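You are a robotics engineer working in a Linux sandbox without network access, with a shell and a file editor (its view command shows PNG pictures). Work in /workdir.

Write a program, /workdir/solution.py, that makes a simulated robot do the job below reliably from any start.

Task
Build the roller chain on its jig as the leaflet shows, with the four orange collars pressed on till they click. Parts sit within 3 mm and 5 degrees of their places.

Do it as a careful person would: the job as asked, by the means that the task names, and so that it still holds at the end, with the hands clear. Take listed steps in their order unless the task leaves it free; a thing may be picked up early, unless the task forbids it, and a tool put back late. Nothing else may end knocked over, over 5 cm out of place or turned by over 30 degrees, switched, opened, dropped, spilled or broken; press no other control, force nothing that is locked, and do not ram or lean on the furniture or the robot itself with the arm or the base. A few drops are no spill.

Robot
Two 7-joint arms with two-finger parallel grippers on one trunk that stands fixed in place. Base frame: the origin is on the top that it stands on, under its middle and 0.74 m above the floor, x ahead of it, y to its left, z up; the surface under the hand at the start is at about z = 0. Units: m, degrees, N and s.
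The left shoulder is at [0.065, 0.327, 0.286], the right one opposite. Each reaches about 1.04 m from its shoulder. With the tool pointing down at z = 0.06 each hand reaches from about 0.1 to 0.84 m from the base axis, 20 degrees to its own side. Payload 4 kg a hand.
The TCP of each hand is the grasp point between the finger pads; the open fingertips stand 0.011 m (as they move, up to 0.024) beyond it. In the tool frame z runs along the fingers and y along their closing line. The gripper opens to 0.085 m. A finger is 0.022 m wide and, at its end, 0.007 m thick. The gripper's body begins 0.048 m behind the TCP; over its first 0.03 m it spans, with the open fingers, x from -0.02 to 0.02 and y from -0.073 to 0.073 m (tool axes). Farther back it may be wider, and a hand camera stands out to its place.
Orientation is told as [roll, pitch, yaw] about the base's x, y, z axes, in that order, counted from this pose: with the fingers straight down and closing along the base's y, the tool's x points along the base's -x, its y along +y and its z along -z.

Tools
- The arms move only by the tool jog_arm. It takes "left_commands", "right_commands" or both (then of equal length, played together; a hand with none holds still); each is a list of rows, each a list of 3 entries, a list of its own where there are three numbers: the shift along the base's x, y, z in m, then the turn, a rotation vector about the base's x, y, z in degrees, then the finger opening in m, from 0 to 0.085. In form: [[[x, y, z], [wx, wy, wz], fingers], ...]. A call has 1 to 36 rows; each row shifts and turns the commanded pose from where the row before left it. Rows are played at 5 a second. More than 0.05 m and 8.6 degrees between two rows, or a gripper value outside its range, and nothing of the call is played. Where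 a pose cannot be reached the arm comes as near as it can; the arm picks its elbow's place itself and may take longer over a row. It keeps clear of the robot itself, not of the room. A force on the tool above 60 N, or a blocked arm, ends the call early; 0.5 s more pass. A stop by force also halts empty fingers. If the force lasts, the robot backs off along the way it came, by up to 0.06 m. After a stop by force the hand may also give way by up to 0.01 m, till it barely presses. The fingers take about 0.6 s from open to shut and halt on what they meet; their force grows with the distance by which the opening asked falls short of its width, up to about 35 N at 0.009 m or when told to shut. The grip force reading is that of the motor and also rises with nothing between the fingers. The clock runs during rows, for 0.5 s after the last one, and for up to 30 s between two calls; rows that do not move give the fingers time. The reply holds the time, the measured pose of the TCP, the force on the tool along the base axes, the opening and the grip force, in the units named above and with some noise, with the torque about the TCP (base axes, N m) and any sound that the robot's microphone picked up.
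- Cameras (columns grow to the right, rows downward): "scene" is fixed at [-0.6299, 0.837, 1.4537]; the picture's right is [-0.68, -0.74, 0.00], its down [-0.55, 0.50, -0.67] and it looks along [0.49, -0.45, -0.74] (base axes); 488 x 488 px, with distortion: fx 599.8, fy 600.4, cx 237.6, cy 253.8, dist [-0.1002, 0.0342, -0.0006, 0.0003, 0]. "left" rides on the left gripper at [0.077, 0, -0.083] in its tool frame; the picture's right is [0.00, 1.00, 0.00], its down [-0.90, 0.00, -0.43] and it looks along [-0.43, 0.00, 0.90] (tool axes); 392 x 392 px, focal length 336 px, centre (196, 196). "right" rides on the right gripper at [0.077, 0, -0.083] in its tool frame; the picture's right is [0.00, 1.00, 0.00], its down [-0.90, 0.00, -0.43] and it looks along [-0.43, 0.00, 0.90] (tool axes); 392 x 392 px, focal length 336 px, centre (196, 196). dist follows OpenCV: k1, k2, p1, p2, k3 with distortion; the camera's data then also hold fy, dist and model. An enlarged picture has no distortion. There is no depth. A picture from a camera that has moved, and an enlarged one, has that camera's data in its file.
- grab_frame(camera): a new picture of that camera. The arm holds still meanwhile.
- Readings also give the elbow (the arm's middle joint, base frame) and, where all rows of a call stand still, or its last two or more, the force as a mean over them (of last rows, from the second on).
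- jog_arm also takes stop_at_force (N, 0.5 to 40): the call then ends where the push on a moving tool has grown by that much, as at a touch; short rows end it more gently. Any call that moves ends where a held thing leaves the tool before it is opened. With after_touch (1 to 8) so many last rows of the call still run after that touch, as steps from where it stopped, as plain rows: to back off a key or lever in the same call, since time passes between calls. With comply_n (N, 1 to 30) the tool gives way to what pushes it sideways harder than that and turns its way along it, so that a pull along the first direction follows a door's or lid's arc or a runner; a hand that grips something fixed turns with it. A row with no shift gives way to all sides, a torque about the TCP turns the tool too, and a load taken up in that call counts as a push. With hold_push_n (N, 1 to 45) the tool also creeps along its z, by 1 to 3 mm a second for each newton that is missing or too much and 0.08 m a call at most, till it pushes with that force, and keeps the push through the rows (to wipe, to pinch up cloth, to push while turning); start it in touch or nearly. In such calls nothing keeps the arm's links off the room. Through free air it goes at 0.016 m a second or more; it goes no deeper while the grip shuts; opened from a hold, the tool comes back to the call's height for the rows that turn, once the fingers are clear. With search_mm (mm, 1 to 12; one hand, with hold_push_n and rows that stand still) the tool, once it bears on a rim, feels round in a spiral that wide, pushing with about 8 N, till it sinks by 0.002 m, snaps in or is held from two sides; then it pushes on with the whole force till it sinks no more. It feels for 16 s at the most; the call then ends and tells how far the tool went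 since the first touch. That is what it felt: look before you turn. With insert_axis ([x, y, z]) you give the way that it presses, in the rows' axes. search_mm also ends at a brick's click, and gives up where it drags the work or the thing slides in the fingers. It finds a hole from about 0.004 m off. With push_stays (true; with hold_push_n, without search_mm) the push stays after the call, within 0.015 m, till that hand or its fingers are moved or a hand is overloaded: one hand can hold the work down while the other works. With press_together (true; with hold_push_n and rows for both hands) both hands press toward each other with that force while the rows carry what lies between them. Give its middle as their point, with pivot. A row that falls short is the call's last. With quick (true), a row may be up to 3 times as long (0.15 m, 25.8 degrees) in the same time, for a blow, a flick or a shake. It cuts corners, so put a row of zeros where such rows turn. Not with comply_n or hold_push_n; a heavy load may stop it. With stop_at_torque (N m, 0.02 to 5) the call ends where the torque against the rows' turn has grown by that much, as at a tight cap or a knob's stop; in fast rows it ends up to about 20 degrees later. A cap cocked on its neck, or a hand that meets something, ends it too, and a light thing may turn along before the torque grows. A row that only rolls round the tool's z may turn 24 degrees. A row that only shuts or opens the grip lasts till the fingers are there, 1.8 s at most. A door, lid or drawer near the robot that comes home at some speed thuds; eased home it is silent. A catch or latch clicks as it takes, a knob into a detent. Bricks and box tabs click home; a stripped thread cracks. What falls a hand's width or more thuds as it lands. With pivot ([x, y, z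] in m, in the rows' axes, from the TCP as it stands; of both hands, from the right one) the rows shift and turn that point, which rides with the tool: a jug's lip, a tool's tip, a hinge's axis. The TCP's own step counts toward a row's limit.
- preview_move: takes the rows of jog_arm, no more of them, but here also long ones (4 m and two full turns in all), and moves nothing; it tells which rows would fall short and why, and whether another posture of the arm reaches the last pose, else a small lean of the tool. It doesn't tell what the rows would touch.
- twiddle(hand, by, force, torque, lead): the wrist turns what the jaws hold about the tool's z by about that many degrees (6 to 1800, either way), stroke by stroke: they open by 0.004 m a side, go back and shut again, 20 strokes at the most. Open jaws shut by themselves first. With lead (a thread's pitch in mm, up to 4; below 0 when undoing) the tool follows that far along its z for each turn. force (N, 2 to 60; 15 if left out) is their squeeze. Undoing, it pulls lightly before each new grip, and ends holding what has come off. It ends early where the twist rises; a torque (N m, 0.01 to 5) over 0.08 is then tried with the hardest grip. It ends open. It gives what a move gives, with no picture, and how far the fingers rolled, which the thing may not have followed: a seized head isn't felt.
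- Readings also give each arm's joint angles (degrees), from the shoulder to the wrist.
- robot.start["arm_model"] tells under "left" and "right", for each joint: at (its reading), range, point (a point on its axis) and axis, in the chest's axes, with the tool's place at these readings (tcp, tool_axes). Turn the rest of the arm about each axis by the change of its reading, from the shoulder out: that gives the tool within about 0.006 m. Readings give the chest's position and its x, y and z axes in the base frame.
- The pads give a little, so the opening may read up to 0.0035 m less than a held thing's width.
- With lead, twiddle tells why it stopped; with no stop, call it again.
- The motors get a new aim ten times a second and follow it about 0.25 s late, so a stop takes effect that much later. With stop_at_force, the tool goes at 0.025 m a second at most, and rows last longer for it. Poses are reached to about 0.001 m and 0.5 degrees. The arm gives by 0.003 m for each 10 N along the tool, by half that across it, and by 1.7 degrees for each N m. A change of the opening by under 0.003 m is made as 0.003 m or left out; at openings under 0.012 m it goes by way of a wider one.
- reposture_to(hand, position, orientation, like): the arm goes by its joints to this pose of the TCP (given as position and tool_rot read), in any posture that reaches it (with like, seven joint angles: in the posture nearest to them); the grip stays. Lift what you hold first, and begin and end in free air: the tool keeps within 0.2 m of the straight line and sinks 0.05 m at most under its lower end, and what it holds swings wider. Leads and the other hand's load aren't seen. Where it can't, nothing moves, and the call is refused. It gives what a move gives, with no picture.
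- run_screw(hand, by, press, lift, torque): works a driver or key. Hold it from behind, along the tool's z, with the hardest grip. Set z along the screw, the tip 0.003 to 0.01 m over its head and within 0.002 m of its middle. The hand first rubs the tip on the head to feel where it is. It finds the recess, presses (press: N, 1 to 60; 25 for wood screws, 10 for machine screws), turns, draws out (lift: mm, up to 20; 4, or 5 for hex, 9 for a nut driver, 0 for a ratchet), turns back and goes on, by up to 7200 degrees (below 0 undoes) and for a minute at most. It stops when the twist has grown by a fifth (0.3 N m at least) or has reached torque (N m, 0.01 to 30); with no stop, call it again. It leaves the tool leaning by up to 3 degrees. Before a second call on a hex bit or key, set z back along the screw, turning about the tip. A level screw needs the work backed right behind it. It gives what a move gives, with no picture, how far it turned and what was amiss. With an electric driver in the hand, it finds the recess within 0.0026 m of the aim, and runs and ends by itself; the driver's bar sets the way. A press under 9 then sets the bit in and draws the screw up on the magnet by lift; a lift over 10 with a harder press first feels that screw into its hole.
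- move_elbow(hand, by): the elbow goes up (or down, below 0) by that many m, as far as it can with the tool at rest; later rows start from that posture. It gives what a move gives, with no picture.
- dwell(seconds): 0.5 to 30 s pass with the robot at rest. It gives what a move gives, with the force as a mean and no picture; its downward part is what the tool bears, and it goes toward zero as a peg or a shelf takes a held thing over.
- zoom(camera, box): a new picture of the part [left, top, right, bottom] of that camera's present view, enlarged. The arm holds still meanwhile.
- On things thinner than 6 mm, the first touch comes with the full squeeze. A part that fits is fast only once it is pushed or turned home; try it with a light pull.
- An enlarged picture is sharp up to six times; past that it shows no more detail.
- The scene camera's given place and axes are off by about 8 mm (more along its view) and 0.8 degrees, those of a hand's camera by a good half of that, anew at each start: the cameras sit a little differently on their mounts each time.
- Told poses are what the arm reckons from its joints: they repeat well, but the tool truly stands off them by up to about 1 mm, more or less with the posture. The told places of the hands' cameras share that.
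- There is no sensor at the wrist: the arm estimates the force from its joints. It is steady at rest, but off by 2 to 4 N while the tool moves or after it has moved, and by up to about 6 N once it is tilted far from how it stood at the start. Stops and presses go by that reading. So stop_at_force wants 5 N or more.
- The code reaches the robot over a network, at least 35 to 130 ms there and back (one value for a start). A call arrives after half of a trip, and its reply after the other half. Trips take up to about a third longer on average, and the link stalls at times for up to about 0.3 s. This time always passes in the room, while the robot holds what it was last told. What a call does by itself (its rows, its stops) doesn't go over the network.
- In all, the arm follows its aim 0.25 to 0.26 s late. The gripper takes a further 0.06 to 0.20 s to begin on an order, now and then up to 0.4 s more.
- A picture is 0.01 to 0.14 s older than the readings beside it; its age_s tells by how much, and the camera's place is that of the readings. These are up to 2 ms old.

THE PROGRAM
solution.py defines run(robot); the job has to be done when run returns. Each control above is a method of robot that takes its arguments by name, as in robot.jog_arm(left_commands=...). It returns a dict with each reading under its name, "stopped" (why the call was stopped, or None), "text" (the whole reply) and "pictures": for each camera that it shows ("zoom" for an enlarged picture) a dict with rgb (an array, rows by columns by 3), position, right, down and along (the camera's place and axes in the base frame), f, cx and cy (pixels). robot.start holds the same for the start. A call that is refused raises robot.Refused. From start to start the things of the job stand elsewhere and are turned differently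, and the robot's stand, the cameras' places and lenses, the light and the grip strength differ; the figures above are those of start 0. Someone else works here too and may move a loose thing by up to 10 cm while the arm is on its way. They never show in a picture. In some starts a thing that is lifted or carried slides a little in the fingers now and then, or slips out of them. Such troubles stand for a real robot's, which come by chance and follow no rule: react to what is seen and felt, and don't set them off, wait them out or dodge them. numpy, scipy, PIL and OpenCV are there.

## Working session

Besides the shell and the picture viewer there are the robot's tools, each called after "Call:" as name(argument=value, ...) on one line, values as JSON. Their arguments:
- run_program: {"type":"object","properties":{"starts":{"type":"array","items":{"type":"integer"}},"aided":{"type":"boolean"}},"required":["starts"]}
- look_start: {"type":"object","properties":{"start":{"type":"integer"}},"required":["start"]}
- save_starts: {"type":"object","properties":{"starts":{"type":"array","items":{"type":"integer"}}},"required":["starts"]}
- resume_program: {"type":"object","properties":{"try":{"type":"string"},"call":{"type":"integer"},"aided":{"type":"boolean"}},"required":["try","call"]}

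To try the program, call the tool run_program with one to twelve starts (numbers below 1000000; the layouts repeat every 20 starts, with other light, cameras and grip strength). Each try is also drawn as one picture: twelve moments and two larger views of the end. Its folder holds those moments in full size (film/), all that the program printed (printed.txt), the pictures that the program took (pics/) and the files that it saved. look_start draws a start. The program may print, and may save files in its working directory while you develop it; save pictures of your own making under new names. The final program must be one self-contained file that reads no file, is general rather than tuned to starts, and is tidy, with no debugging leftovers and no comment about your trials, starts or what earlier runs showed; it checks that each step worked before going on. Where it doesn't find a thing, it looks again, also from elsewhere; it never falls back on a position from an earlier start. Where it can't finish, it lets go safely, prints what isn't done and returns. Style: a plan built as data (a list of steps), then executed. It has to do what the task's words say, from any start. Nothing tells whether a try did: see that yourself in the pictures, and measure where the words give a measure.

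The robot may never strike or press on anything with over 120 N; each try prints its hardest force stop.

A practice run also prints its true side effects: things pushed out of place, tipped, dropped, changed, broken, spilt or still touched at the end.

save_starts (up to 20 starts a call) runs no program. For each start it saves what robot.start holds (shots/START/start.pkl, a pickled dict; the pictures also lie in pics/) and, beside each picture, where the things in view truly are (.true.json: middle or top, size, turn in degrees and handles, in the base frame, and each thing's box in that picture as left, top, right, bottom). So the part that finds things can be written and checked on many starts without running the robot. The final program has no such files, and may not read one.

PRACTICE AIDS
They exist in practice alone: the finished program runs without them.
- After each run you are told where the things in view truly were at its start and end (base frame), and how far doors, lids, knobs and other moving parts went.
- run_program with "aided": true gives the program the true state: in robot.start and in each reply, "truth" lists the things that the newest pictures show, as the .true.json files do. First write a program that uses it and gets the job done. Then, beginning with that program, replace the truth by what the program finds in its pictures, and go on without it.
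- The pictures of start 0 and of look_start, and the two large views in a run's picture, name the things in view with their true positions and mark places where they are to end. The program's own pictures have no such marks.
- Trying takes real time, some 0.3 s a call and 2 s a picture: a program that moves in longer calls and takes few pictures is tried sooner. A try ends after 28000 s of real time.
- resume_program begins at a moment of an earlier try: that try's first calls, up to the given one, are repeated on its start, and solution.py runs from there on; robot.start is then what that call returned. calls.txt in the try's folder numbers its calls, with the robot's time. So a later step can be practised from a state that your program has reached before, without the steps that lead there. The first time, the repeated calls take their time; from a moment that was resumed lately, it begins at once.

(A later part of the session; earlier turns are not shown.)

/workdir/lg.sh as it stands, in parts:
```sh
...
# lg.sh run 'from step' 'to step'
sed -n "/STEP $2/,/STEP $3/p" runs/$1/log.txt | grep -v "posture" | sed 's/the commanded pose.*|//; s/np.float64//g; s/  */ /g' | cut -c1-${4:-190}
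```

Call:
run_program(starts=[72,73,74,76,77,79,62,64], aided=true)

```text
start 72: the program ran to its end; ended at 1693 s after 578 calls; force stops 0; side effects: none; picture: runs/031_start72/film.png
truly, at the start (base frame, m): chain jig middle [0.27, 0.02, 0.019], turned -90.0 degrees; chain pin middle [0.348, 0.449, 0.034], turned -104.0 degrees; chain pin middle [0.336, 0.399, 0.034], turned -34.0 degrees; chain pin middle [0.323, 0.348, 0.034], turned 36.0 degrees; chain pin middle [0.311, 0.298, 0.034], turned 106.0 degrees; carrier peg middle [0.396, 0.393, 0.04], turned 76.0 degrees; carrier peg middle [0.379, 0.325, 0.04], turned 76.0 degrees; outer plate middle [0.193, -0.229, 0.022], turned -84.0 degrees; outer plate middle [0.204, -0.34, 0.022], turned -84.0 degrees; outer plate middle [0.253, -0.223, 0.022], turned -84.0 degrees; outer plate middle [0.264, -0.334, 0.022], turned -84.0 degrees; inner link middle [0.333, -0.266, 0.015], turned -105.0 degrees; inner link middle [0.386, -0.368, 0.015], turned -71.0 degrees; inner link middle [0.389, -0.233, 0.015], turned -87.0 degrees; snap collar middle [0.295, 0.462, 0.015], turned 76.0 degrees; snap collar middle [0.282, 0.412, 0.015], turned 76.0 degrees
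truly, at the end (base frame, m): chain jig middle [0.27, 0.02, 0.019], turned -90.0 degrees; carrier peg middle [0.27, -0.055, 0.075], turned 77.0 degrees; carrier peg middle [0.27, 0.095, 0.075], turned 76.0 degrees; outer plate middle [0.27, -0.03, 0.025], turned -90.0 degrees; outer plate middle [0.27, -0.03, 0.059], turned 90.0 degrees; outer plate middle [0.27, 0.07, 0.059], turned 90.0 degrees; inner link middle [0.27, 0.12, 0.042], turned -90.0 degrees; inner link middle [0.27, -0.08, 0.042], turned -90.0 degrees; inner link middle [0.27, 0.02, 0.042], turned 90.0 degrees; snap collar middle [0.27, 0.045, 0.067], turned 40.0 degrees; snap collar middle [0.27, -0.005, 0.067], turned 75.0 degrees; snap collar middle [0.27, 0.095, 0.067], turned 73.0 degrees; snap collar middle [0.27, -0.055, 0.067], turned 76.0 degrees; setting ring middle [0.37, -0.605, 0.009], turned -115.0 degrees; setting ring middle [0.27, -0.62, 0.009], turned -65.0 degrees; setting ring middle [0.35, -0.51, 0.009], turned -40.0 degrees
pin 4: the left arm was stopped: INJECTED drop
lower plate 1-2: the left arm was stopped: INJECTED drop
inner link 2-3: the right arm was stopped: INJECTED drop
inner link 4-B: the inner link is not where it was
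inner link 4-B: the left arm was stopped: INJECTED drop
collar 2: the left arm was stopped: INJECTED drop
collar 3: the left arm was stopped: INJECTED drop

start 73: the program ran to its end; ended at 1601 s after 546 calls; force stops 0; side effects: none; picture: runs/031_start73/film.png
truly, at the start (base frame, m): chain jig middle [0.27, 0.02, 0.019], turned -90.0 degrees; chain pin middle [0.324, 0.456, 0.034], turned -119.0 degrees; chain pin middle [0.299, 0.41, 0.034], turned -49.0 degrees; chain pin middle [0.274, 0.365, 0.034], turned 21.0 degrees; chain pin middle [0.248, 0.32, 0.034], turned 91.0 degrees; carrier peg middle [0.356, 0.389, 0.04], turned 61.0 degrees; carrier peg middle [0.321, 0.328, 0.04], turned 61.0 degrees; outer plate middle [0.209, -0.245, 0.022], turned -100.0 degrees; outer plate middle [0.268, -0.255, 0.022], turned -100.0 degrees; outer plate middle [0.249, -0.365, 0.022], turned -100.0 degrees; inner link middle [0.358, -0.215, 0.015], turned -113.0 degrees; inner link middle [0.368, -0.368, 0.015], turned -73.0 degrees; inner link middle [0.495, -0.253, 0.015], turned -108.0 degrees; snap collar middle [0.277, 0.483, 0.015], turned 61.0 degrees; snap collar middle [0.251, 0.437, 0.015], turned 61.0 degrees; snap collar middle [0.226, 0.392, 0.015], turned 61.0 degrees
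truly, at the end (base frame, m): chain jig middle [0.27, 0.02, 0.019], turned -90.0 degrees; chain pin middle [0.27, 0.045, 0.042], turned -54.0 degrees; carrier peg middle [0.27, -0.055, 0.075], turned 61.0 degrees; carrier peg middle [0.27, 0.095, 0.075], turned 61.0 degrees; outer plate middle [0.27, 0.07, 0.025], turned -90.0 degrees; outer plate middle [0.27, 0.07, 0.059], turned -90.0 degrees; outer plate middle [0.27, -0.03, 0.025], turned -90.0 degrees; outer plate middle [0.27, -0.03, 0.059], turned 90.0 degrees; inner link middle [0.27, -0.08, 0.042], turned 90.0 degrees; inner link middle [0.27, 0.02, 0.042], turned 90.0 degrees; inner link middle [0.27, 0.12, 0.042], turned -90.0 degrees; snap collar middle [0.27, -0.055, 0.067], turned 61.0 degrees; snap collar middle [0.27, -0.005, 0.067], turned 59.0 degrees; snap collar middle [0.27, 0.045, 0.067], turned 60.0 degrees; snap collar middle [0.27, 0.095, 0.067], turned 61.0 degrees; setting ring middle [0.37, -0.605, 0.009], turned -115.0 degrees
pin 1: the left arm was stopped: INJECTED drop
pin 2: the right arm was stopped: INJECTED drop
pin 3: the left arm was stopped: INJECTED drop
pin 4: the left arm was stopped: INJECTED drop
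inner link A-1: the right arm was stopped: INJECTED drop
inner link A-1: the inner link is not where it was
inner link 2-3: the right arm was stopped: INJECTED drop

start 74: the program ran to its end; ended at 2869 s after 832 calls; force stops 0; side effects: none; picture: runs/031_start74/film.png
truly, at the start (base frame, m): chain jig middle [0.27, 0.02, 0.019], turned -90.0 degrees; chain pin middle [0.353, 0.414, 0.034], turned -121.0 degrees; chain pin middle [0.327, 0.369, 0.034], turned -51.0 degrees; chain pin middle [0.301, 0.324, 0.034], turned 19.0 degrees; chain pin middle [0.274, 0.279, 0.034], turned 89.0 degrees; carrier peg middle [0.383, 0.346, 0.04], turned 59.0 degrees; carrier peg middle [0.348, 0.286, 0.04], turned 59.0 degrees; outer plate middle [0.154, -0.266, 0.022], turned -83.0 degrees; outer plate middle [0.169, -0.377, 0.022], turned -83.0 degrees; outer plate middle [0.213, -0.258, 0.022], turned -83.0 degrees; outer plate middle [0.228, -0.369, 0.022], turned -83.0 degrees; inner link middle [0.441, -0.193, 0.015], turned -102.0 degrees; inner link middle [0.363, -0.384, 0.015], turned -122.0 degrees; inner link middle [0.54, -0.291, 0.015], turned -127.0 degrees; snap collar middle [0.306, 0.442, 0.015], turned 59.0 degrees; snap collar middle [0.28, 0.397, 0.015], turned 59.0 degrees
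truly, at the end (base frame, m): chain jig middle [0.27, 0.02, 0.019], turned -90.0 degrees; carrier peg middle [0.27, 0.095, 0.075], turned 37.0 degrees; outer plate middle [0.27, 0.07, 0.025], turned -90.0 degrees; outer plate middle [0.27, -0.03, 0.059], turned -90.0 degrees; outer plate middle [0.27, 0.07, 0.059], turned -90.0 degrees; inner link middle [0.27, 0.12, 0.042], turned -90.0 degrees; inner link middle [0.27, 0.02, 0.042], turned -90.0 degrees; snap collar middle [0.27, -0.005, 0.067], turned 74.0 degrees; snap collar middle [0.27, 0.045, 0.067], turned 59.0 degrees; snap collar middle [0.27, 0.095, 0.067], turned 75.0 degrees; setting ring middle [0.37, -0.605, 0.009], turned -115.0 degrees; setting ring middle [0.35, -0.51, 0.009], turned -40.0 degrees; setting ring middle [0.27, -0.62, 0.009], turned -65.0 degrees; setting ring middle [0.26, -0.53, 0.009], turned -140.0 degrees; setting ring middle [0.39, -0.69, 0.009], turned -90.0 degrees; pin board middle [0.314, 0.347, 0.018], turned -121.0 degrees
pin 1: the left arm was stopped: INJECTED drop
pin 2: the left arm was stopped: INJECTED drop
lower plate 1-2: the right arm was stopped: stopped in row 6 (right hand): the held thing left the tool; the commanded pose is now the measured one
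inner link 2-3: the right arm was stopped: stopped in row 11 (right hand): the held thing left the tool; the commanded pose is now the measured one
upper plate 1-2: the outer plate is not where it was
upper plate 1-2: the right arm was stopped: INJECTED drop
upper plate 3-4: the outer plate is not where it was
upper plate 3-4: the right arm was stopped: stopped in row 6 (right hand): the held thing left the tool; the commanded pose is now the measured one
upper plate 3-4: the right arm was stopped: stopped in row 5 (right hand): the held thing left the tool; the commanded pose is now the measured one
upper plate 3-4: the fingers do not hold the outer plate
upper plate 3-4: the outer plate has left the fingers
upper plate 3-4: the fingers do not hold the outer plate
upper plate 3-4: the fingers met something beside the outer plate
upper plate 3-4: the fingers do not hold the outer plate
collar 3: the right arm was stopped: INJECTED drop
collar 4: the left arm was stopped: INJECTED drop
peg 1: the left arm was stopped: stopped in row 10 (left hand): the held thing left the tool; the commanded pose is now the measured one

start 76: the program ran to its end; ended at 1582 s after 459 calls; force stops 0; side effects: none; picture: runs/031_start76/film.png
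truly, at the start (base frame, m): chain jig middle [0.27, 0.32, 0.019], turned -90.0 degrees; chain pin middle [0.307, 0.725, 0.034], turned -62.0 degrees; chain pin middle [0.332, 0.68, 0.034], turned 8.0 degrees; chain pin middle [0.356, 0.634, 0.034], turned 78.0 degrees; chain pin middle [0.381, 0.588, 0.034], turned 148.0 degrees; carrier peg middle [0.38, 0.716, 0.04], turned 118.0 degrees; carrier peg middle [0.413, 0.654, 0.04], turned 118.0 degrees; outer plate middle [0.186, 0.073, 0.022], turned -124.0 degrees; outer plate middle [0.124, -0.02, 0.022], turned -124.0 degrees; outer plate middle [0.236, 0.04, 0.022], turned -124.0 degrees; outer plate middle [0.174, -0.053, 0.022], turned -124.0 degrees; inner link middle [0.466, 0.119, 0.015], turned -105.0 degrees; inner link middle [0.388, -0.042, 0.015], turned -126.0 degrees; inner link middle [0.403, 0.071, 0.015], turned -82.0 degrees; snap collar middle [0.259, 0.699, 0.015], turned 118.0 degrees; snap collar middle [0.283, 0.654, 0.015], turned 118.0 degrees
truly, at the end (base frame, m): chain jig middle [0.27, 0.32, 0.019], turned -90.0 degrees; chain pin middle [0.27, 0.345, 0.042], turned -66.0 degrees; chain pin middle [0.27, 0.245, 0.042], turned -88.0 degrees; chain pin middle [0.27, 0.295, 0.042], turned 74.0 degrees; chain pin middle [0.27, 0.395, 0.042], turned 163.0 degrees; carrier peg middle [0.38, 0.716, 0.04], turned 118.0 degrees; carrier peg middle [0.413, 0.654, 0.04], turned 118.0 degrees; outer plate middle [0.27, 0.271, 0.059], turned -90.0 degrees; outer plate middle [0.237, 0.14, 0.017], turned -110.0 degrees; outer plate middle [0.27, 0.27, 0.025], turned -90.0 degrees; outer plate middle [0.27, 0.37, 0.025], turned -90.0 degrees; inner link middle [0.27, 0.42, 0.042], turned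 -90.0 degrees; inner link middle [0.27, 0.221, 0.042], turned -90.0 degrees; inner link middle [0.27, 0.321, 0.042], turned -90.0 degrees; snap collar middle [0.259, 0.699, 0.015], turned 118.0 degrees; snap collar middle [0.283, 0.654, 0.015], turned 118.0 degrees
pin 1: the left arm was stopped: INJECTED drop
inner link 2-3: the right arm was stopped: INJECTED drop
upper plate 3-4: the left arm was stopped: INJECTED drop
upper plate 3-4: the fingers met something beside the outer plate
upper plate 3-4: the fingers met something beside the outer plate
upper plate 3-4: the fingers met something beside the outer plate
upper plate 3-4: the fingers met something beside the outer plate
upper plate 3-4: the fingers met something beside the outer plate
upper plate 3-4: the fingers met something beside the outer plate
upper plate 3-4: the fingers met something beside the outer plate
upper plate 3-4: the fingers met something beside the outer plate
upper plate 3-4: no outer plate is known that an arm can take
upper plate 3-4: the fingers met something beside the outer plate
upper plate 3-4: the outer plate is not where it was
upper plate 3-4: the fingers met something beside the outer plate
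upper plate 3-4: the fingers met something beside the outer plate
upper plate 3-4: the outer plate is not where it was
upper plate 3-4: the outer plate is not where it was
TROUBLE upper plate 3-4 could not be put in place

start 77: the program ran to its end; ended at 1129 s after 437 calls; force stops 0; side effects: none; picture: runs/031_start77/film.png
truly, at the start (base frame, m): chain jig middle [0.27, 0.02, 0.019], turned -90.0 degrees; chain pin middle [0.294, 0.452, 0.034], turned -67.0 degrees; chain pin middle [0.315, 0.404, 0.034], turned 3.0 degrees; chain pin middle [0.335, 0.356, 0.034], turned 73.0 degrees; chain pin middle [0.356, 0.308, 0.034], turned 143.0 degrees; carrier peg middle [0.366, 0.436, 0.04], turned 113.0 degrees; carrier peg middle [0.394, 0.372, 0.04], turned 113.0 degrees; outer plate middle [0.249, -0.226, 0.022], turned -99.0 degrees; outer plate middle [0.232, -0.337, 0.022], turned -99.0 degrees; outer plate middle [0.309, -0.235, 0.022], turned -99.0 degrees; outer plate middle [0.292, -0.346, 0.022], turned -99.0 degrees; inner link middle [0.38, -0.231, 0.015], turned -86.0 degrees; inner link middle [0.402, -0.345, 0.015], turned -89.0 degrees; inner link middle [0.465, -0.307, 0.015], turned -97.0 degrees; snap collar middle [0.244, 0.43, 0.015], turned 113.0 degrees; snap collar middle [0.264, 0.382, 0.015], turned 113.0 degrees
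truly, at the end (base frame, m): chain jig middle [0.27, 0.02, 0.019], turned -90.0 degrees; chain pin middle [0.27, -0.005, 0.042], turned 70.0 degrees; chain pin middle [0.27, -0.055, 0.042], turned 115.0 degrees; carrier peg middle [0.27, 0.095, 0.075], turned 113.0 degrees; carrier peg middle [0.27, -0.055, 0.075], turned 113.0 degrees; outer plate middle [0.27, 0.07, 0.025], turned -90.0 degrees; outer plate middle [0.27, 0.07, 0.059], turned -90.0 degrees; outer plate middle [0.27, -0.03, 0.059], turned -90.0 degrees; inner link middle [0.27, -0.08, 0.042], turned -90.0 degrees; inner link middle [0.27, 0.12, 0.042], turned -90.0 degrees; inner link middle [0.27, 0.02, 0.042], turned 90.0 degrees; snap collar middle [0.27, 0.095, 0.067], turned 135.0 degrees; snap collar middle [0.27, 0.045, 0.067], turned 116.0 degrees; snap collar middle [0.27, -0.005, 0.067], turned 113.0 degrees; snap collar middle [0.27, -0.055, 0.067], turned 114.0 degrees; setting ring middle [0.37, -0.605, 0.009], turned -115.0 degrees
pin 2: the left arm was stopped: INJECTED drop
collar 4: the left arm was stopped: INJECTED drop

start 79: the program ran to its end; ended at 2954 s after 785 calls; force stops 0; side effects: ch peg0 is still touched; picture: runs/031_start79/film.png
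truly, at the start (base frame, m): chain jig middle [0.27, 0.32, 0.019], turned -90.0 degrees; chain pin middle [0.208, 0.718, 0.034], turned -75.0 degrees; chain pin middle [0.222, 0.668, 0.034], turned -5.0 degrees; chain pin middle [0.236, 0.618, 0.034], turned 65.0 degrees; chain pin middle [0.25, 0.568, 0.034], turned 135.0 degrees; carrier peg middle [0.278, 0.693, 0.04], turned 105.0 degrees; carrier peg middle [0.296, 0.625, 0.04], turned 105.0 degrees; outer plate middle [0.198, 0.041, 0.022], turned -112.0 degrees; outer plate middle [0.254, 0.019, 0.022], turned -112.0 degrees; outer plate middle [0.213, -0.085, 0.022], turned -112.0 degrees; inner link middle [0.437, 0.154, 0.015], turned -98.0 degrees; inner link middle [0.365, -0.105, 0.015], turned -121.0 degrees; inner link middle [0.36, 0.045, 0.015], turned -119.0 degrees; snap collar middle [0.155, 0.704, 0.015], turned 105.0 degrees; snap collar middle [0.169, 0.654, 0.015], turned 105.0 degrees; snap collar middle [0.183, 0.604, 0.015], turned 105.0 degrees
truly, at the end (base frame, m): chain jig middle [0.27, 0.32, 0.019], turned -90.0 degrees; chain pin middle [0.27, 0.295, 0.042], turned 165.0 degrees; chain pin middle [0.27, 0.395, 0.042], turned -142.0 degrees; chain pin middle [0.27, 0.345, 0.042], turned 101.0 degrees; carrier peg middle [0.331, -0.581, 0.31], turned 33.0 degrees; carrier peg middle [0.27, 0.245, 0.075], turned 106.0 degrees; outer plate middle [0.27, 0.27, 0.025], turned -90.0 degrees; outer plate middle [0.27, 0.37, 0.059], turned 90.0 degrees; outer plate middle [0.27, 0.37, 0.025], turned 90.0 degrees; outer plate middle [0.27, 0.27, 0.059], turned 90.0 degrees; inner link middle [0.27, 0.42, 0.042], turned 90.0 degrees; inner link middle [0.27, 0.22, 0.042], turned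 -90.0 degrees; inner link middle [0.27, 0.32, 0.042], turned 90.0 degrees; snap collar middle [0.27, 0.245, 0.067], turned 1.0 degrees; snap collar middle [0.27, 0.395, 0.067], turned -162.0 degrees; snap collar middle [0.27, 0.295, 0.067], turned 67.0 degrees
pin 2: the left arm was stopped: INJECTED drop
pin 3: the left arm was stopped: INJECTED drop
looking at the pin: no camera can be brought over the place
looking at the pin: no camera can be brought over the place
lower plate 1-2: the right arm was stopped: INJECTED drop
inner link 4-B: the left arm was stopped: stopped in row 12 (left hand): the held thing left the tool; the commanded pose is now the measured one
collar 2: the left arm was stopped: INJECTED drop
peg 4: the left arm was stopped: INJECTED drop
peg 4: the right arm does not come up from the bench
peg 4: the right arm does not come up from the bench
peg 4: the right arm does not come up from the bench
peg 4: the right arm does not come up from the bench
peg 4: the right arm does not come up from the bench
peg 4: the right arm does not come up from the bench
peg 4: the right arm does not come up from the bench
peg 4: the right arm does not come up from the bench
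peg 4: reposture_to was refused: it found no way there; nothing moved
peg 4: reposture_to was refused: it found no way there; nothing moved
peg 4: reposture_to was refused: it found no way there; nothing moved
peg 4: reposture_to was refused: it found no way there; nothing moved
peg 4: reposture_to was refused: it found no way there; nothing moved
peg 4: reposture_to was refused: it found no way there; nothing moved
TROUBLE peg 4 could not be put in place
putting down: reposture_to was refused: it found no way there; nothing moved

start 62: the program ran to its end; ended at 1470 s after 542 calls; force stops 0; side effects: none; picture: runs/031_start62/film.png
truly, at the start (base frame, m): chain jig middle [0.27, 0.22, 0.019], turned -90.0 degrees; chain pin middle [0.307, 0.615, 0.034], turned -115.0 degrees; chain pin middle [0.285, 0.567, 0.034], turned -45.0 degrees; chain pin middle [0.262, 0.52, 0.034], turned 25.0 degrees; chain pin middle [0.24, 0.473, 0.034], turned 95.0 degrees; carrier peg middle [0.343, 0.55, 0.04], turned 65.0 degrees; carrier peg middle [0.313, 0.487, 0.04], turned 65.0 degrees; outer plate middle [0.14, -0.083, 0.022], turned -59.0 degrees; outer plate middle [0.197, -0.18, 0.022], turned -59.0 degrees; outer plate middle [0.192, -0.053, 0.022], turned -59.0 degrees; outer plate middle [0.249, -0.149, 0.022], turned -59.0 degrees; inner link middle [0.349, -0.039, 0.015], turned -95.0 degrees; inner link middle [0.366, -0.154, 0.015], turned -106.0 degrees; inner link middle [0.466, -0.113, 0.015], turned -88.0 degrees; snap collar middle [0.257, 0.638, 0.015], turned 65.0 degrees; snap collar middle [0.235, 0.591, 0.015], turned 65.0 degrees
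truly, at the end (base frame, m): chain jig middle [0.27, 0.22, 0.019], turned -90.0 degrees; carrier peg middle [0.27, 0.295, 0.075], turned 80.0 degrees; carrier peg middle [0.427, 0.021, 0.007], turned -119.0 degrees; outer plate middle [0.27, 0.27, 0.059], turned 90.0 degrees; outer plate middle [0.27, 0.17, 0.059], turned -90.0 degrees; outer plate middle [0.27, 0.27, 0.025], turned 90.0 degrees; outer plate middle [0.27, 0.17, 0.025], turned -90.0 degrees; inner link middle [0.27, 0.32, 0.042], turned 90.0 degrees; inner link middle [0.27, 0.12, 0.042], turned -90.0 degrees; inner link middle [0.27, 0.22, 0.042], turned 90.0 degrees; snap collar middle [0.27, 0.245, 0.067], turned 73.0 degrees; snap collar middle [0.27, 0.295, 0.067], turned 6.0 degrees; snap collar middle [0.27, 0.195, 0.067], turned 53.0 degrees; snap collar middle [0.27, 0.145, 0.067], turned 113.0 degrees; plate rest middle [0.195, -0.116, 0.01], turned -59.0 degrees; leaflet middle [0.566, 0.278, 0.133], turned -100.0 degrees
pin 1: the left arm was stopped: INJECTED drop
pin 2: the left arm was stopped: INJECTED drop
upper plate 1-2: the right arm was stopped: INJECTED drop
collar 4: the left arm was stopped: INJECTED drop
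peg 1: the left arm was stopped: INJECTED drop
peg 4: the left arm was stopped: INJECTED drop
peg 4: the right arm does not reach its place
TROUBLE the right arm does not come up from the bench
withdrawing: the right arm does not come up from the bench

start 64: the program ran to its end; ended at 1683 s after 564 calls; force stops 0; side effects: none; picture: runs/031_start64/film.png
truly, at the start (base frame, m): chain jig middle [0.27, 0.02, 0.019], turned -90.0 degrees; chain pin middle [0.374, 0.414, 0.034], turned -123.0 degrees; chain pin middle [0.346, 0.37, 0.034], turned -53.0 degrees; chain pin middle [0.318, 0.327, 0.034], turned 17.0 degrees; chain pin middle [0.289, 0.283, 0.034], turned 87.0 degrees; carrier peg middle [0.401, 0.345, 0.04], turned 57.0 degrees; carrier peg middle [0.363, 0.286, 0.04], turned 57.0 degrees; outer plate middle [0.185, -0.253, 0.022], turned -89.0 degrees; outer plate middle [0.188, -0.365, 0.022], turned -89.0 degrees; outer plate middle [0.245, -0.251, 0.022], turned -89.0 degrees; outer plate middle [0.248, -0.363, 0.022], turned -89.0 degrees; inner link middle [0.334, -0.23, 0.015], turned -116.0 degrees; inner link middle [0.357, -0.356, 0.015], turned -84.0 degrees; inner link middle [0.426, -0.258, 0.015], turned -113.0 degrees; snap collar middle [0.328, 0.444, 0.015], turned 57.0 degrees; snap collar middle [0.3, 0.4, 0.015], turned 57.0 degrees
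truly, at the end (base frame, m): chain jig middle [0.27, 0.02, 0.019], turned -90.0 degrees; carrier peg middle [0.27, -0.055, 0.075], turned 56.0 degrees; carrier peg middle [0.27, 0.095, 0.075], turned -117.0 degrees; outer plate middle [0.27, -0.03, 0.059], turned -90.0 degrees; outer plate middle [0.27, 0.07, 0.059], turned 90.0 degrees; outer plate middle [0.27, -0.03, 0.025], turned -90.0 degrees; outer plate middle [0.27, 0.07, 0.025], turned 90.0 degrees; inner link middle [0.27, 0.02, 0.042], turned 90.0 degrees; inner link middle [0.27, 0.12, 0.042], turned 90.0 degrees; inner link middle [0.27, -0.08, 0.042], turned -90.0 degrees; snap collar middle [0.27, -0.055, 0.067], turned 57.0 degrees; snap collar middle [0.27, 0.095, 0.067], turned 131.0 degrees; snap collar middle [0.27, -0.005, 0.067], turned 60.0 degrees; snap collar middle [0.27, 0.045, 0.067], turned 44.0 degrees; setting ring middle [0.37, -0.605, 0.009], turned -115.0 degrees; setting ring middle [0.27, -0.62, 0.009], turned -65.0 degrees
upper plate 3-4: the right arm was stopped: INJECTED drop
collar 1: the right arm was stopped: INJECTED drop
collar 2: the left arm was stopped: INJECTED drop
collar 4: the collar is not where it was
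peg 4: the left arm was stopped: INJECTED drop
```

```bash
cd /workdir && cp solution_clean_030.py solution.py && sed -n '/STEP peg 4/,$p' runs/031_start62/log.txt | sed 's/np.float64//g; s/  */ /g' | cut -c1-330 | tail -32
```

```text
[c510 v181 1352.2] held 0.75 108 moved [-0.0, 0.3, 0.0] [ 0.4 -0.2 -0.3] blend 0.0 err[1.1, 1.0, -0.5] tilt 90
[c510 v181 1352.2] clearing 96.7 <[422.8, 24.6, 34.0] y150.0 l40.0 r0.0> 107 tilt 104 842
[c511 v181 1389.2] posture <[422.6, 24.6, 152.9] y150.1 l40.0 r0.0> [ 98. 49. 53. 96. -176. -47. 89.] [ 67. 40. 0. 95. 47. 61. -126.] sag 0.051
[c512 v181 1391.2] ELBOW <[422.7, 24.3, 153.1] y150.3 l40.0 r0.1> [ 80. 40. 20. 96. -146. -54. 64.] [0.115, -0.062, 0.6048]
[c515 v181 1398.0] put [-0.3, -0.2, 0.5] err[-0.3, -0.2, -0.2] tilt 104
[c517 v181 1401.3] STRAIGHTEN [79.3, 51.0, 19.2, 98.1, -142.5, -43.8, 54.0]
[c520 v181 1420.3] posture <[400.3, 36.7, 144.9] y150.1 l25.4 r-0.0> [ 47. 39. -24. 94. 46. 63. -123.] [ 63. 36. 0. 94. 31. 55. -112.] sag 0.011
[c521 v182 1420.3] identify [429.7, 19.8, 13.8] [((0.73), 91, [427.4, 20.8, 7.3]), ((0.73), 91, [427.4, 20.8, 7.3]), ((0.35), 177, [442.4, 12.5, 24.4])]
[c522 v182 1430.2] posture <[465.1, -2.0, 139.7] y149.9 l25.5 r0.0> [ 40. 39. -22. 93. 47. 59. -116.] [ 54. 37. 0. 94. 33. 52. -105.] sag 0.01
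[c523 v183 1430.2] triangulate 0.81 [427.3, 20.8, 7.4] 90 foot 0.1 err[0.3, -0.2, 0.4] tilt 90
[c523 v183 1430.2] grasp 57.9 right <[450.2, 8.1, 25.0] y-29.1 l54.0 r0.0> tilt 90 [0.0, 0.0, 41.0] 15.0 37.0 873
[c523 v183 1430.2] route 5 faults 0.0 12.0 [<[465.1, -2.0, 139.7] y149.9 l25.5 r0.0>, <[300.0, -2.0, 139.7] y149.9 l25.5 r0.0>, <[450.2, 8.1, 134.5] y-29.1 l54.0 r0.0>]
[c524 v183 1460.2] posture <[450.0, 8.1, 134.6] y-29.1 l54.0 r0.0> [ 10. 66. -25. 57. 160. -93. -52.] [ 20. 63. 0. 57. -38. 99. 139.] sag 0.014
[c525 v184 1460.2] pinpoint [427.4, 21.9, 7.3] tilt 91 0.8 err[0.4, 0.9, 0.3] tilt 90
[c526 v184 1461.9] > jog_arm None | right hand out of reach, approached as far as the arm can: row 4 (row 4: joint 5, 6 at its end (1 is at the shoulder); short by 0.002 m and 8.0 degrees) [447.6, 6.8, 133.2]
[c526 v184 1461.9] miss 78.5 <[447.6, 6.8, 133.2] y-5.6 l53.6 r0.1> <[450.2, 9.2, 54.8] y-29.1 l54.0 r0.0> [19.6, 76.9, -31.3, 30.4, 174.9, -117.3, -45.9]
[c527 v184 1462.7] > jog_arm None | right hand out of reach, approached as far as the arm can: row 1 (row 1: joint 5, 6 at its end (1 is at the shoulder); short by 0.001 m and 7.0 degrees) [447.6, 6.9, 132.9]
[c527 v184 1462.7] miss 78.2 <[447.6, 6.9, 132.9] y-5.2 l53.6 r0.0> <[450.2, 9.2, 54.8] y-29.1 l54.0 r0.0> [19.9, 77.1, -31.2, 29.7, 175.1, -117.9, -45.6]
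[c528 v184 1463.4] > jog_arm None | right hand out of reach, approached as far as the arm can: row 1 (row 1: joint 5, 6 at its end (1 is at the shoulder); short by 0.001 m and 7.0 degrees) [445.5, 6.1, 133.2]
[c528 v184 1463.4] miss 78.6 <[445.5, 6.1, 133.2] y-4.3 l53.2 r0.5> <[450.2, 9.2, 54.8] y-29.1 l54.0 r0.0> [19.8, 76.4, -31.1, 31.2, 175.3, -117.0, -44.9]
[c528 v184 1463.4] RETRY peg 4 the right arm does not reach its place
[c530 v184 1465.1] > jog_arm None | right hand out of reach, approached as far as the arm can: row 1 (row 1: joint 5, 6 at its end (1 is at the shoulder); short by 0.001 m and 7.0 degrees) [444.8, 6.0, 132.1]
[c530 v184 1465.1] STRAIGHTEN [20.3, 76.7, -31.0, 30.4, 175.7, -117.8, -44.3]
[c531 v184 1465.9] > jog_arm None | right hand out of reach, approached as far as the arm can: row 1 (row 1: joint 5, 6 at its end (1 is at the shoulder); short by 0.002 m and 7.0 degrees) [442.5, 6.0, 132.6]
[c532 v184 1466.6] > jog_arm None | right hand out of reach, approached as far as the arm can: row 1 (row 1: joint 5, 6 at its end (1 is at the shoulder); short by 0.001 m and 7.0 degrees) [441.7, 5.5, 132.5]
[c532 v184 1466.6] TROUBLE the right arm does not come up from the bench
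[c532 v184 1466.6] STRAIGHTEN [20.7, 76.3, -30.8, 31.1, 176.3, -117.6, -43.1]
[c533 v184 1467.4] > jog_arm None | right hand out of reach, approached as far as the arm can: row 1 (row 1: joint 5, 6 at its end (1 is at the shoulder); short by 0.002 m and 6.0 degrees) [440.8, 5.1, 132.0]
[c534 v184 1468.1] > jog_arm None | right hand out of reach, approached as far as the arm can: row 1 (row 1: joint 5, 6 at its end (1 is at the shoulder); short by 0.001 m and 6.0 degrees) [440.1, 4.7, 131.9]
[c534 v184 1468.1] RETRY withdrawing the right arm does not come up from the bench
[c536 v184 1469.8] > jog_arm None | right hand out of reach, approached as far as the arm can: row 1 (row 1: joint 5, 6 at its end (1 is at the shoulder); short by 0.001 m and 6.0 degrees) [438.3, 3.5, 131.4]
[c536 v184 1469.8] rss 237 cpu 873.540500292
```

```bash
cd /workdir && sed -n '/STEP peg 4/,$p' runs/031_start79/log.txt | sed 's/np.float64//g; s/  */ /g' | cut -c1-300 | grep -v 'identify\|search' | head -70
```

```text
[c634 v242 2352.4] STEP peg 4 1791
[c634 v242 2352.4] grasp 9.2 left <[278.9, 693.0, 65.0] y-180.0 l-3.0 r0.0> tilt 0 [0.0, 0.0, 41.0] 15.0 37.0 1794
[c635 v242 2358.7] posture <[278.7, 692.9, 143.1] y180.0 l-3.0 r-0.0> [-34. 30. 33. 105. -17. 52. 75.] [-57. 28. 0. 103. 3. 51. 55.] sag 0.01
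[c636 v243 2358.7] pinpoint [277.3, 693.0, 13.4] 0.4 0.87 err[0.3, 0.0, -0.1] tilt 0
[c638 v244 2360.8] pinpoint [277.2, 693.1, 13.0] 0.4 0.86 err[0.2, 0.1, -0.5] tilt 0
[c639 v244 2364.4] at [-0.3, -0.5, -0.4] [277.8, 693.1, 65.0]
[c640 v244 2366.0] gripped 14.8 30.3 [1.6, -1.1, -1.0]
[c641 v244 2368.2] seating 6.0 <[270.1, 394.5, 99.9] y-165.6 l-2.9 r-0.1>
[c642 v244 2374.5] > jog_arm INJECTED drop | [269.0, 394.8, 170.7]
[c642 v244 2374.5] RETRY peg 4 the left arm was stopped: INJECTED drop
[c646 v244 2382.2] posture <[269.3, 360.8, 191.9] y-89.8 l25.4 r0.1> [ 9. 4. -17. 134. 28. 57. -136.] [ 26. 3. 0. 135. 28. 57. -134.] sag 0.0
[c651 v248 2395.4] posture <[245.4, 342.9, 132.9] y60.0 l15.0 r-0.0> [ -6. 10. 17. 138. -17. 45. 156.] [-20. 10. 0. 138. -14. 44. 151.] sag -0.0
[c653 v249 2412.1] posture <[249.0, 410.6, 134.0] y90.0 l25.5 r-0.0> [-28. 19. 26. 133. -28. 56. 165.] [-49. 18. 0. 132. -21. 51. 155.] sag 0.002
[c654 v250 2412.1] triangulate 0.79 [218.3, 297.5, 7.9] 90 foot 0.7 err[0.3, 0.5, -0.1] tilt 90
[c654 v250 2412.1] grasp 259.3 right <[211.5, 299.6, 23.2] y162.6 l-6.0 r0.0> tilt 90 [0.0, 0.0, 41.0] 53.0 75.0 1861
[c655 v250 2447.6] posture <[330.2, 580.1, 340.1] y-120.1 l0.0 r0.0> [-21. 8. 26. 92. -4. 80. -12.] [-43. 8. 0. 92. -0. 80. -17.] sag 0.001
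[c655 v250 2447.6] STRAIGHTEN [75.3, -20.6, 98.8, 93.3, 20.4, 83.8, -8.0]
[c658 v250 2460.8] posture <[212.1, 299.8, 130.7] y162.4 l-5.9 r0.1> [ 61. 60. -36. 50. 25. 76. -105.] [ 74. 55. 0. 51. -6. 74. -89.] sag 0.025
[c659 v251 2460.8] pinpoint [218.3, 297.5, 7.2] tilt 90 0.73 err[0.3, 0.5, -0.8] tilt 90
[c661 v252 2463.4] pinpoint [217.8, 297.2, 7.2] tilt 90 0.67 err[-0.2, 0.2, -0.8] tilt 90
[c662 v252 2466.3] at [0.3, 0.3, -0.1] [211.0, 299.3, 23.1]
[c663 v252 2467.9] gripped 52.8 23.9 [-0.5, 1.3, 0.0]
[c664 v252 2470.1] seating inf None
[c665 v253 2470.1] held 0.84 117 moved [-0.5, -0.1, -0.0] [-0.4 1.9 -0.5] blend 0.0 err[-0.7, -0.4, -0.3] tilt 90
[c665 v253 2470.1] clearing 60.5 <[482.9, 36.4, 22.9] y-150.0 l0.0 r0.0> 224 tilt 89 1889
[c666 v253 2502.9] posture <[483.0, 36.5, 141.7] y-150.0 l0.0 r0.0> [ 18. 51. -47. 75. 37. 70. -37.] [ 41. 42. 0. 76. 0. 62. -11.] sag 0.043
[c667 v253 2504.8] ELBOW <[482.4, 37.0, 141.9] y-150.2 l0.1 r0.1> [ 31. 44. -18. 75. 14. 63. -21.] [0.3091, -0.185, 0.5919]
[c670 v253 2511.8] put [0.0, 0.8, 0.1] err[-1.0, -1.1, -1.1] tilt 90
[c673 v253 2518.3] posture <[456.3, 40.9, 139.9] y-180.0 l25.5 r-0.0> [ 63. 33. 13. 102. 25. 33. -73.] [ 55. 33. 0. 101. 37. 36. -83.] sag 0.002
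[c675 v254 2527.5] posture <[421.2, 115.1, 142.7] y-180.0 l25.5 r-0.0> [ 70. 38. 12. 92. 23. 41. -78.] [ 63. 37. 0. 92. 34. 44. -86.] sag 0.001
[c676 v255 2527.5] triangulate 0.52 [491.7, 42.6, 7.5] 91 foot 0.1 err[-0.3, -0.4, -0.5] tilt 90
[c676 v255 2527.5] grasp 58.6 right <[505.2, 20.2, 25.0] y-58.8 l54.0 r0.0> tilt 91 [0.0, 0.0, 41.0] 15.0 37.0 1916
[c676 v255 2527.5] route 5 faults 0.0 25.0 [<[421.2, 115.1, 142.7] y-180.0 l25.5 r-0.0>, <[300.0, 115.1, 142.7] y-180.0 l25.5 r-0.0>, <[505.2, 20.2, 134.5] y-58.8 l54.0 r0.0>]
[c677 v255 2551.8] posture <[505.4, 20.1, 134.4] y-58.9 l54.0 r-0.1> [ 28. 59. 30. 74. 109. -95. -40.] [ 13. 56. 0. 74. -52. 79. 132.] sag 0.02
[c678 v256 2551.8] pinpoint [492.0, 42.6, 6.7] tilt 91 0.78 err[0.0, -0.4, -1.3] tilt 90
[c680 v257 2554.5] pinpoint [491.7, 42.9, 6.8] tilt 90 0.81 err[-0.3, -0.1, -1.2] tilt 90
[c681 v257 2557.6] at [0.9, -0.1, 0.5] [504.9, 20.3, 24.5]
[c682 v257 2559.2] gripped 14.8 31.0 [-3.5, -0.3, 1.1]
[c683 v257 2561.4] seating 29.1 <[278.2, 378.7, 101.3] y120.1 l-36.4 r0.2>
[c684 v257 2566.6] > jog_arm None | right hand out of reach, approached as far as the arm can: row 19 (row 19: joint 7 at its end (1 is at the shoulder); short by 0.015 m and 7.0 degrees) [386.9, 207.1, 158.9]
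[c684 v257 2566.6] miss 203.5 <[386.9, 207.1, 158.9] y-153.6 l6.9 r0.2> <[278.2, 378.7, 172.3] y120.1 l-36.4 r0.2> [90.4, 74.6, 99.7, 66.0, 100.2, -97.9, -175.5]
[c684 v257 2566.6] STRAIGHTEN [90.4, 74.6, 99.7, 66.0, 100.2, -97.9, -175.5]
[c685 v257 2567.6] > jog_arm None | right hand out of reach, approached as far as the arm can: row 1 (row 1: joint 7 at its end (1 is at the shoulder); short by 0.022 m and 0.0 degrees) [385.7, 207.2, 179.2]
[c686 v257 2568.4] > jog_arm None | right hand out of reach, approached as far as the arm can: row 1 (row 1: joint 7 at its end (1 is at the shoulder); short by 0.0 m and 6.0 degrees) [385.4, 207.5, 179.0]
[c686 v257 2568.4] RETRY peg 4 the right arm does not come up from the bench
[c688 v257 2570.6] seating 28.1 <[278.2, 378.7, 101.3] y120.1 l-36.4 r0.2>
[c689 v257 2571.6] > jog_arm None | right hand out of reach, approached as far as the arm can: row 1 (row 1: joint 7 at its end (1 is at the shoulder); short by 0.016 m and 7.0 degrees) [385.5, 207.4, 179.1]
[c689 v257 2571.6] miss 202.2 <[385.5, 207.4, 179.1] y-153.2 l6.5 r0.1> <[278.2, 378.7, 172.3] y120.1 l-36.4 r0.2> [88.6, 77.7, 109.8, 63.6, 92.3, -106.6, -175.6]
[c689 v257 2571.6] STRAIGHTEN [88.6, 77.7, 109.8, 63.6, 92.3, -106.6, -175.6]
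[c690 v257 2572.4] > jog_arm None | right hand out of reach, approached as far as the arm can: row 1 (row 1: joint 7 at its end (1 is at the shoulder); short by 0.029 m and 1.0 degrees) [383.7, 207.7, 187.9]
[c691 v257 2573.2] > jog_arm None | right hand out of reach, approached as far as the arm can: row 1 (row 1: joint 7 at its end (1 is at the shoulder); short by 0.0 m and 6.0 degrees) [383.7, 207.4, 187.9]
[c691 v257 2573.2] RETRY peg 4 the right arm does not come up from the bench
[c693 v257 2575.4] seating 28.1 <[278.2, 378.7, 101.3] y120.1 l-36.4 r0.2>
[c694 v257 2576.4] > jog_arm None | right hand out of reach, approached as far as the arm can: row 1 (row 1: joint 7 at its end (1 is at the shoulder); short by 0.016 m and 7.0 degrees) [383.5, 207.6, 187.9]
[c694 v257 2576.4] miss 201.5 <[383.5, 207.6, 187.9] y-152.3 l6.1 r0.4> <[278.2, 378.7, 172.3] y120.1 l-36.4 r0.2> [87.9, 78.0, 112.3, 62.3, 90.6, -109.1, -175.4]
[c694 v257 2576.4] STRAIGHTEN [87.9, 78.0, 112.3, 62.3, 90.6, -109.1, -175.4]
[c695 v257 2577.2] > jog_arm None | right hand out of reach, approached as far as the arm can: row 1 (row 1: joint 7 at its end (1 is at the shoulder); short by 0.029 m and 0.0 degrees) [382.2, 207.5, 194.7]
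[c696 v257 2578.1] > jog_arm None | right hand out of reach, approached as far as the arm can: row 1 (row 1: joint 7 at its end (1 is at the shoulder); short by 0.001 m and 5.0 degrees) [381.9, 206.7, 194.9]
[c696 v257 2578.1] RETRY peg 4 the right arm does not come up from the bench
[c698 v257 2580.3] seating 28.1 <[278.2, 378.7, 101.3] y120.1 l-36.4 r0.2>
[c699 v258 2580.3] held 0.7 114 moved [0.2, 1.3, 0.2] [ 0.7 -0.3 -0.5] blend 0.8 err[-0.5, -0.9, -1.4] tilt 41
[c699 v258 2580.3] clearing 72.1 <[479.4, 58.9, 33.2] y120.0 l40.0 r0.0> 117 tilt 76 1941
[c700 v258 2605.5] > jog_arm None | right hand out of reach, approached as far as the arm can: row 1 (row 1: joint 7 at its end (1 is at the shoulder); short by 0.013 m and 7.0 degrees) [382.4, 205.4, 194.7]
[c700 v258 2605.5] miss 180.8 <[382.4, 205.4, 194.7] y-151.8 l5.0 r0.1> <[479.4, 58.9, 152.0] y120.0 l40.0 r0.0> [87.3, 76.6, 111.0, 61.1, 91.9, -109.6, -175.2]
[c700 v258 2605.5] STRAIGHTEN [87.3, 76.6, 111.0, 61.1, 91.9, -109.6, -175.2]
[c701 v258 2606.3] > jog_arm None | right hand out of reach, approached as far as the arm can: row 1 (row 1: joint 7 at its end (1 is at the shoulder); short by 0.037 m and 0.0 degrees) [380.9, 205.3, 200.5]
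[c702 v258 2607.2] > jog_arm None | right hand out of reach, approached as far as the arm can: row 1 (row 1: joint 7 at its end (1 is at the shoulder); short by 0.001 m and 4.0 degrees) [379.9, 205.4, 200.8]
[c702 v258 2607.2] RETRY peg 4 the right arm does not come up from the bench
[c704 v258 2609.4] seating 29.3 <[279.5, 379.5, 101.7] y119.6 l-36.1 r1.2>
[c705 v259 2609.4] held 0.71 114 moved [0.0, 0.0, -0.0] [ 0.2 -0. -0.1] blend 0.9 err[-0.9, -1.2, -1.6] tilt 40
```

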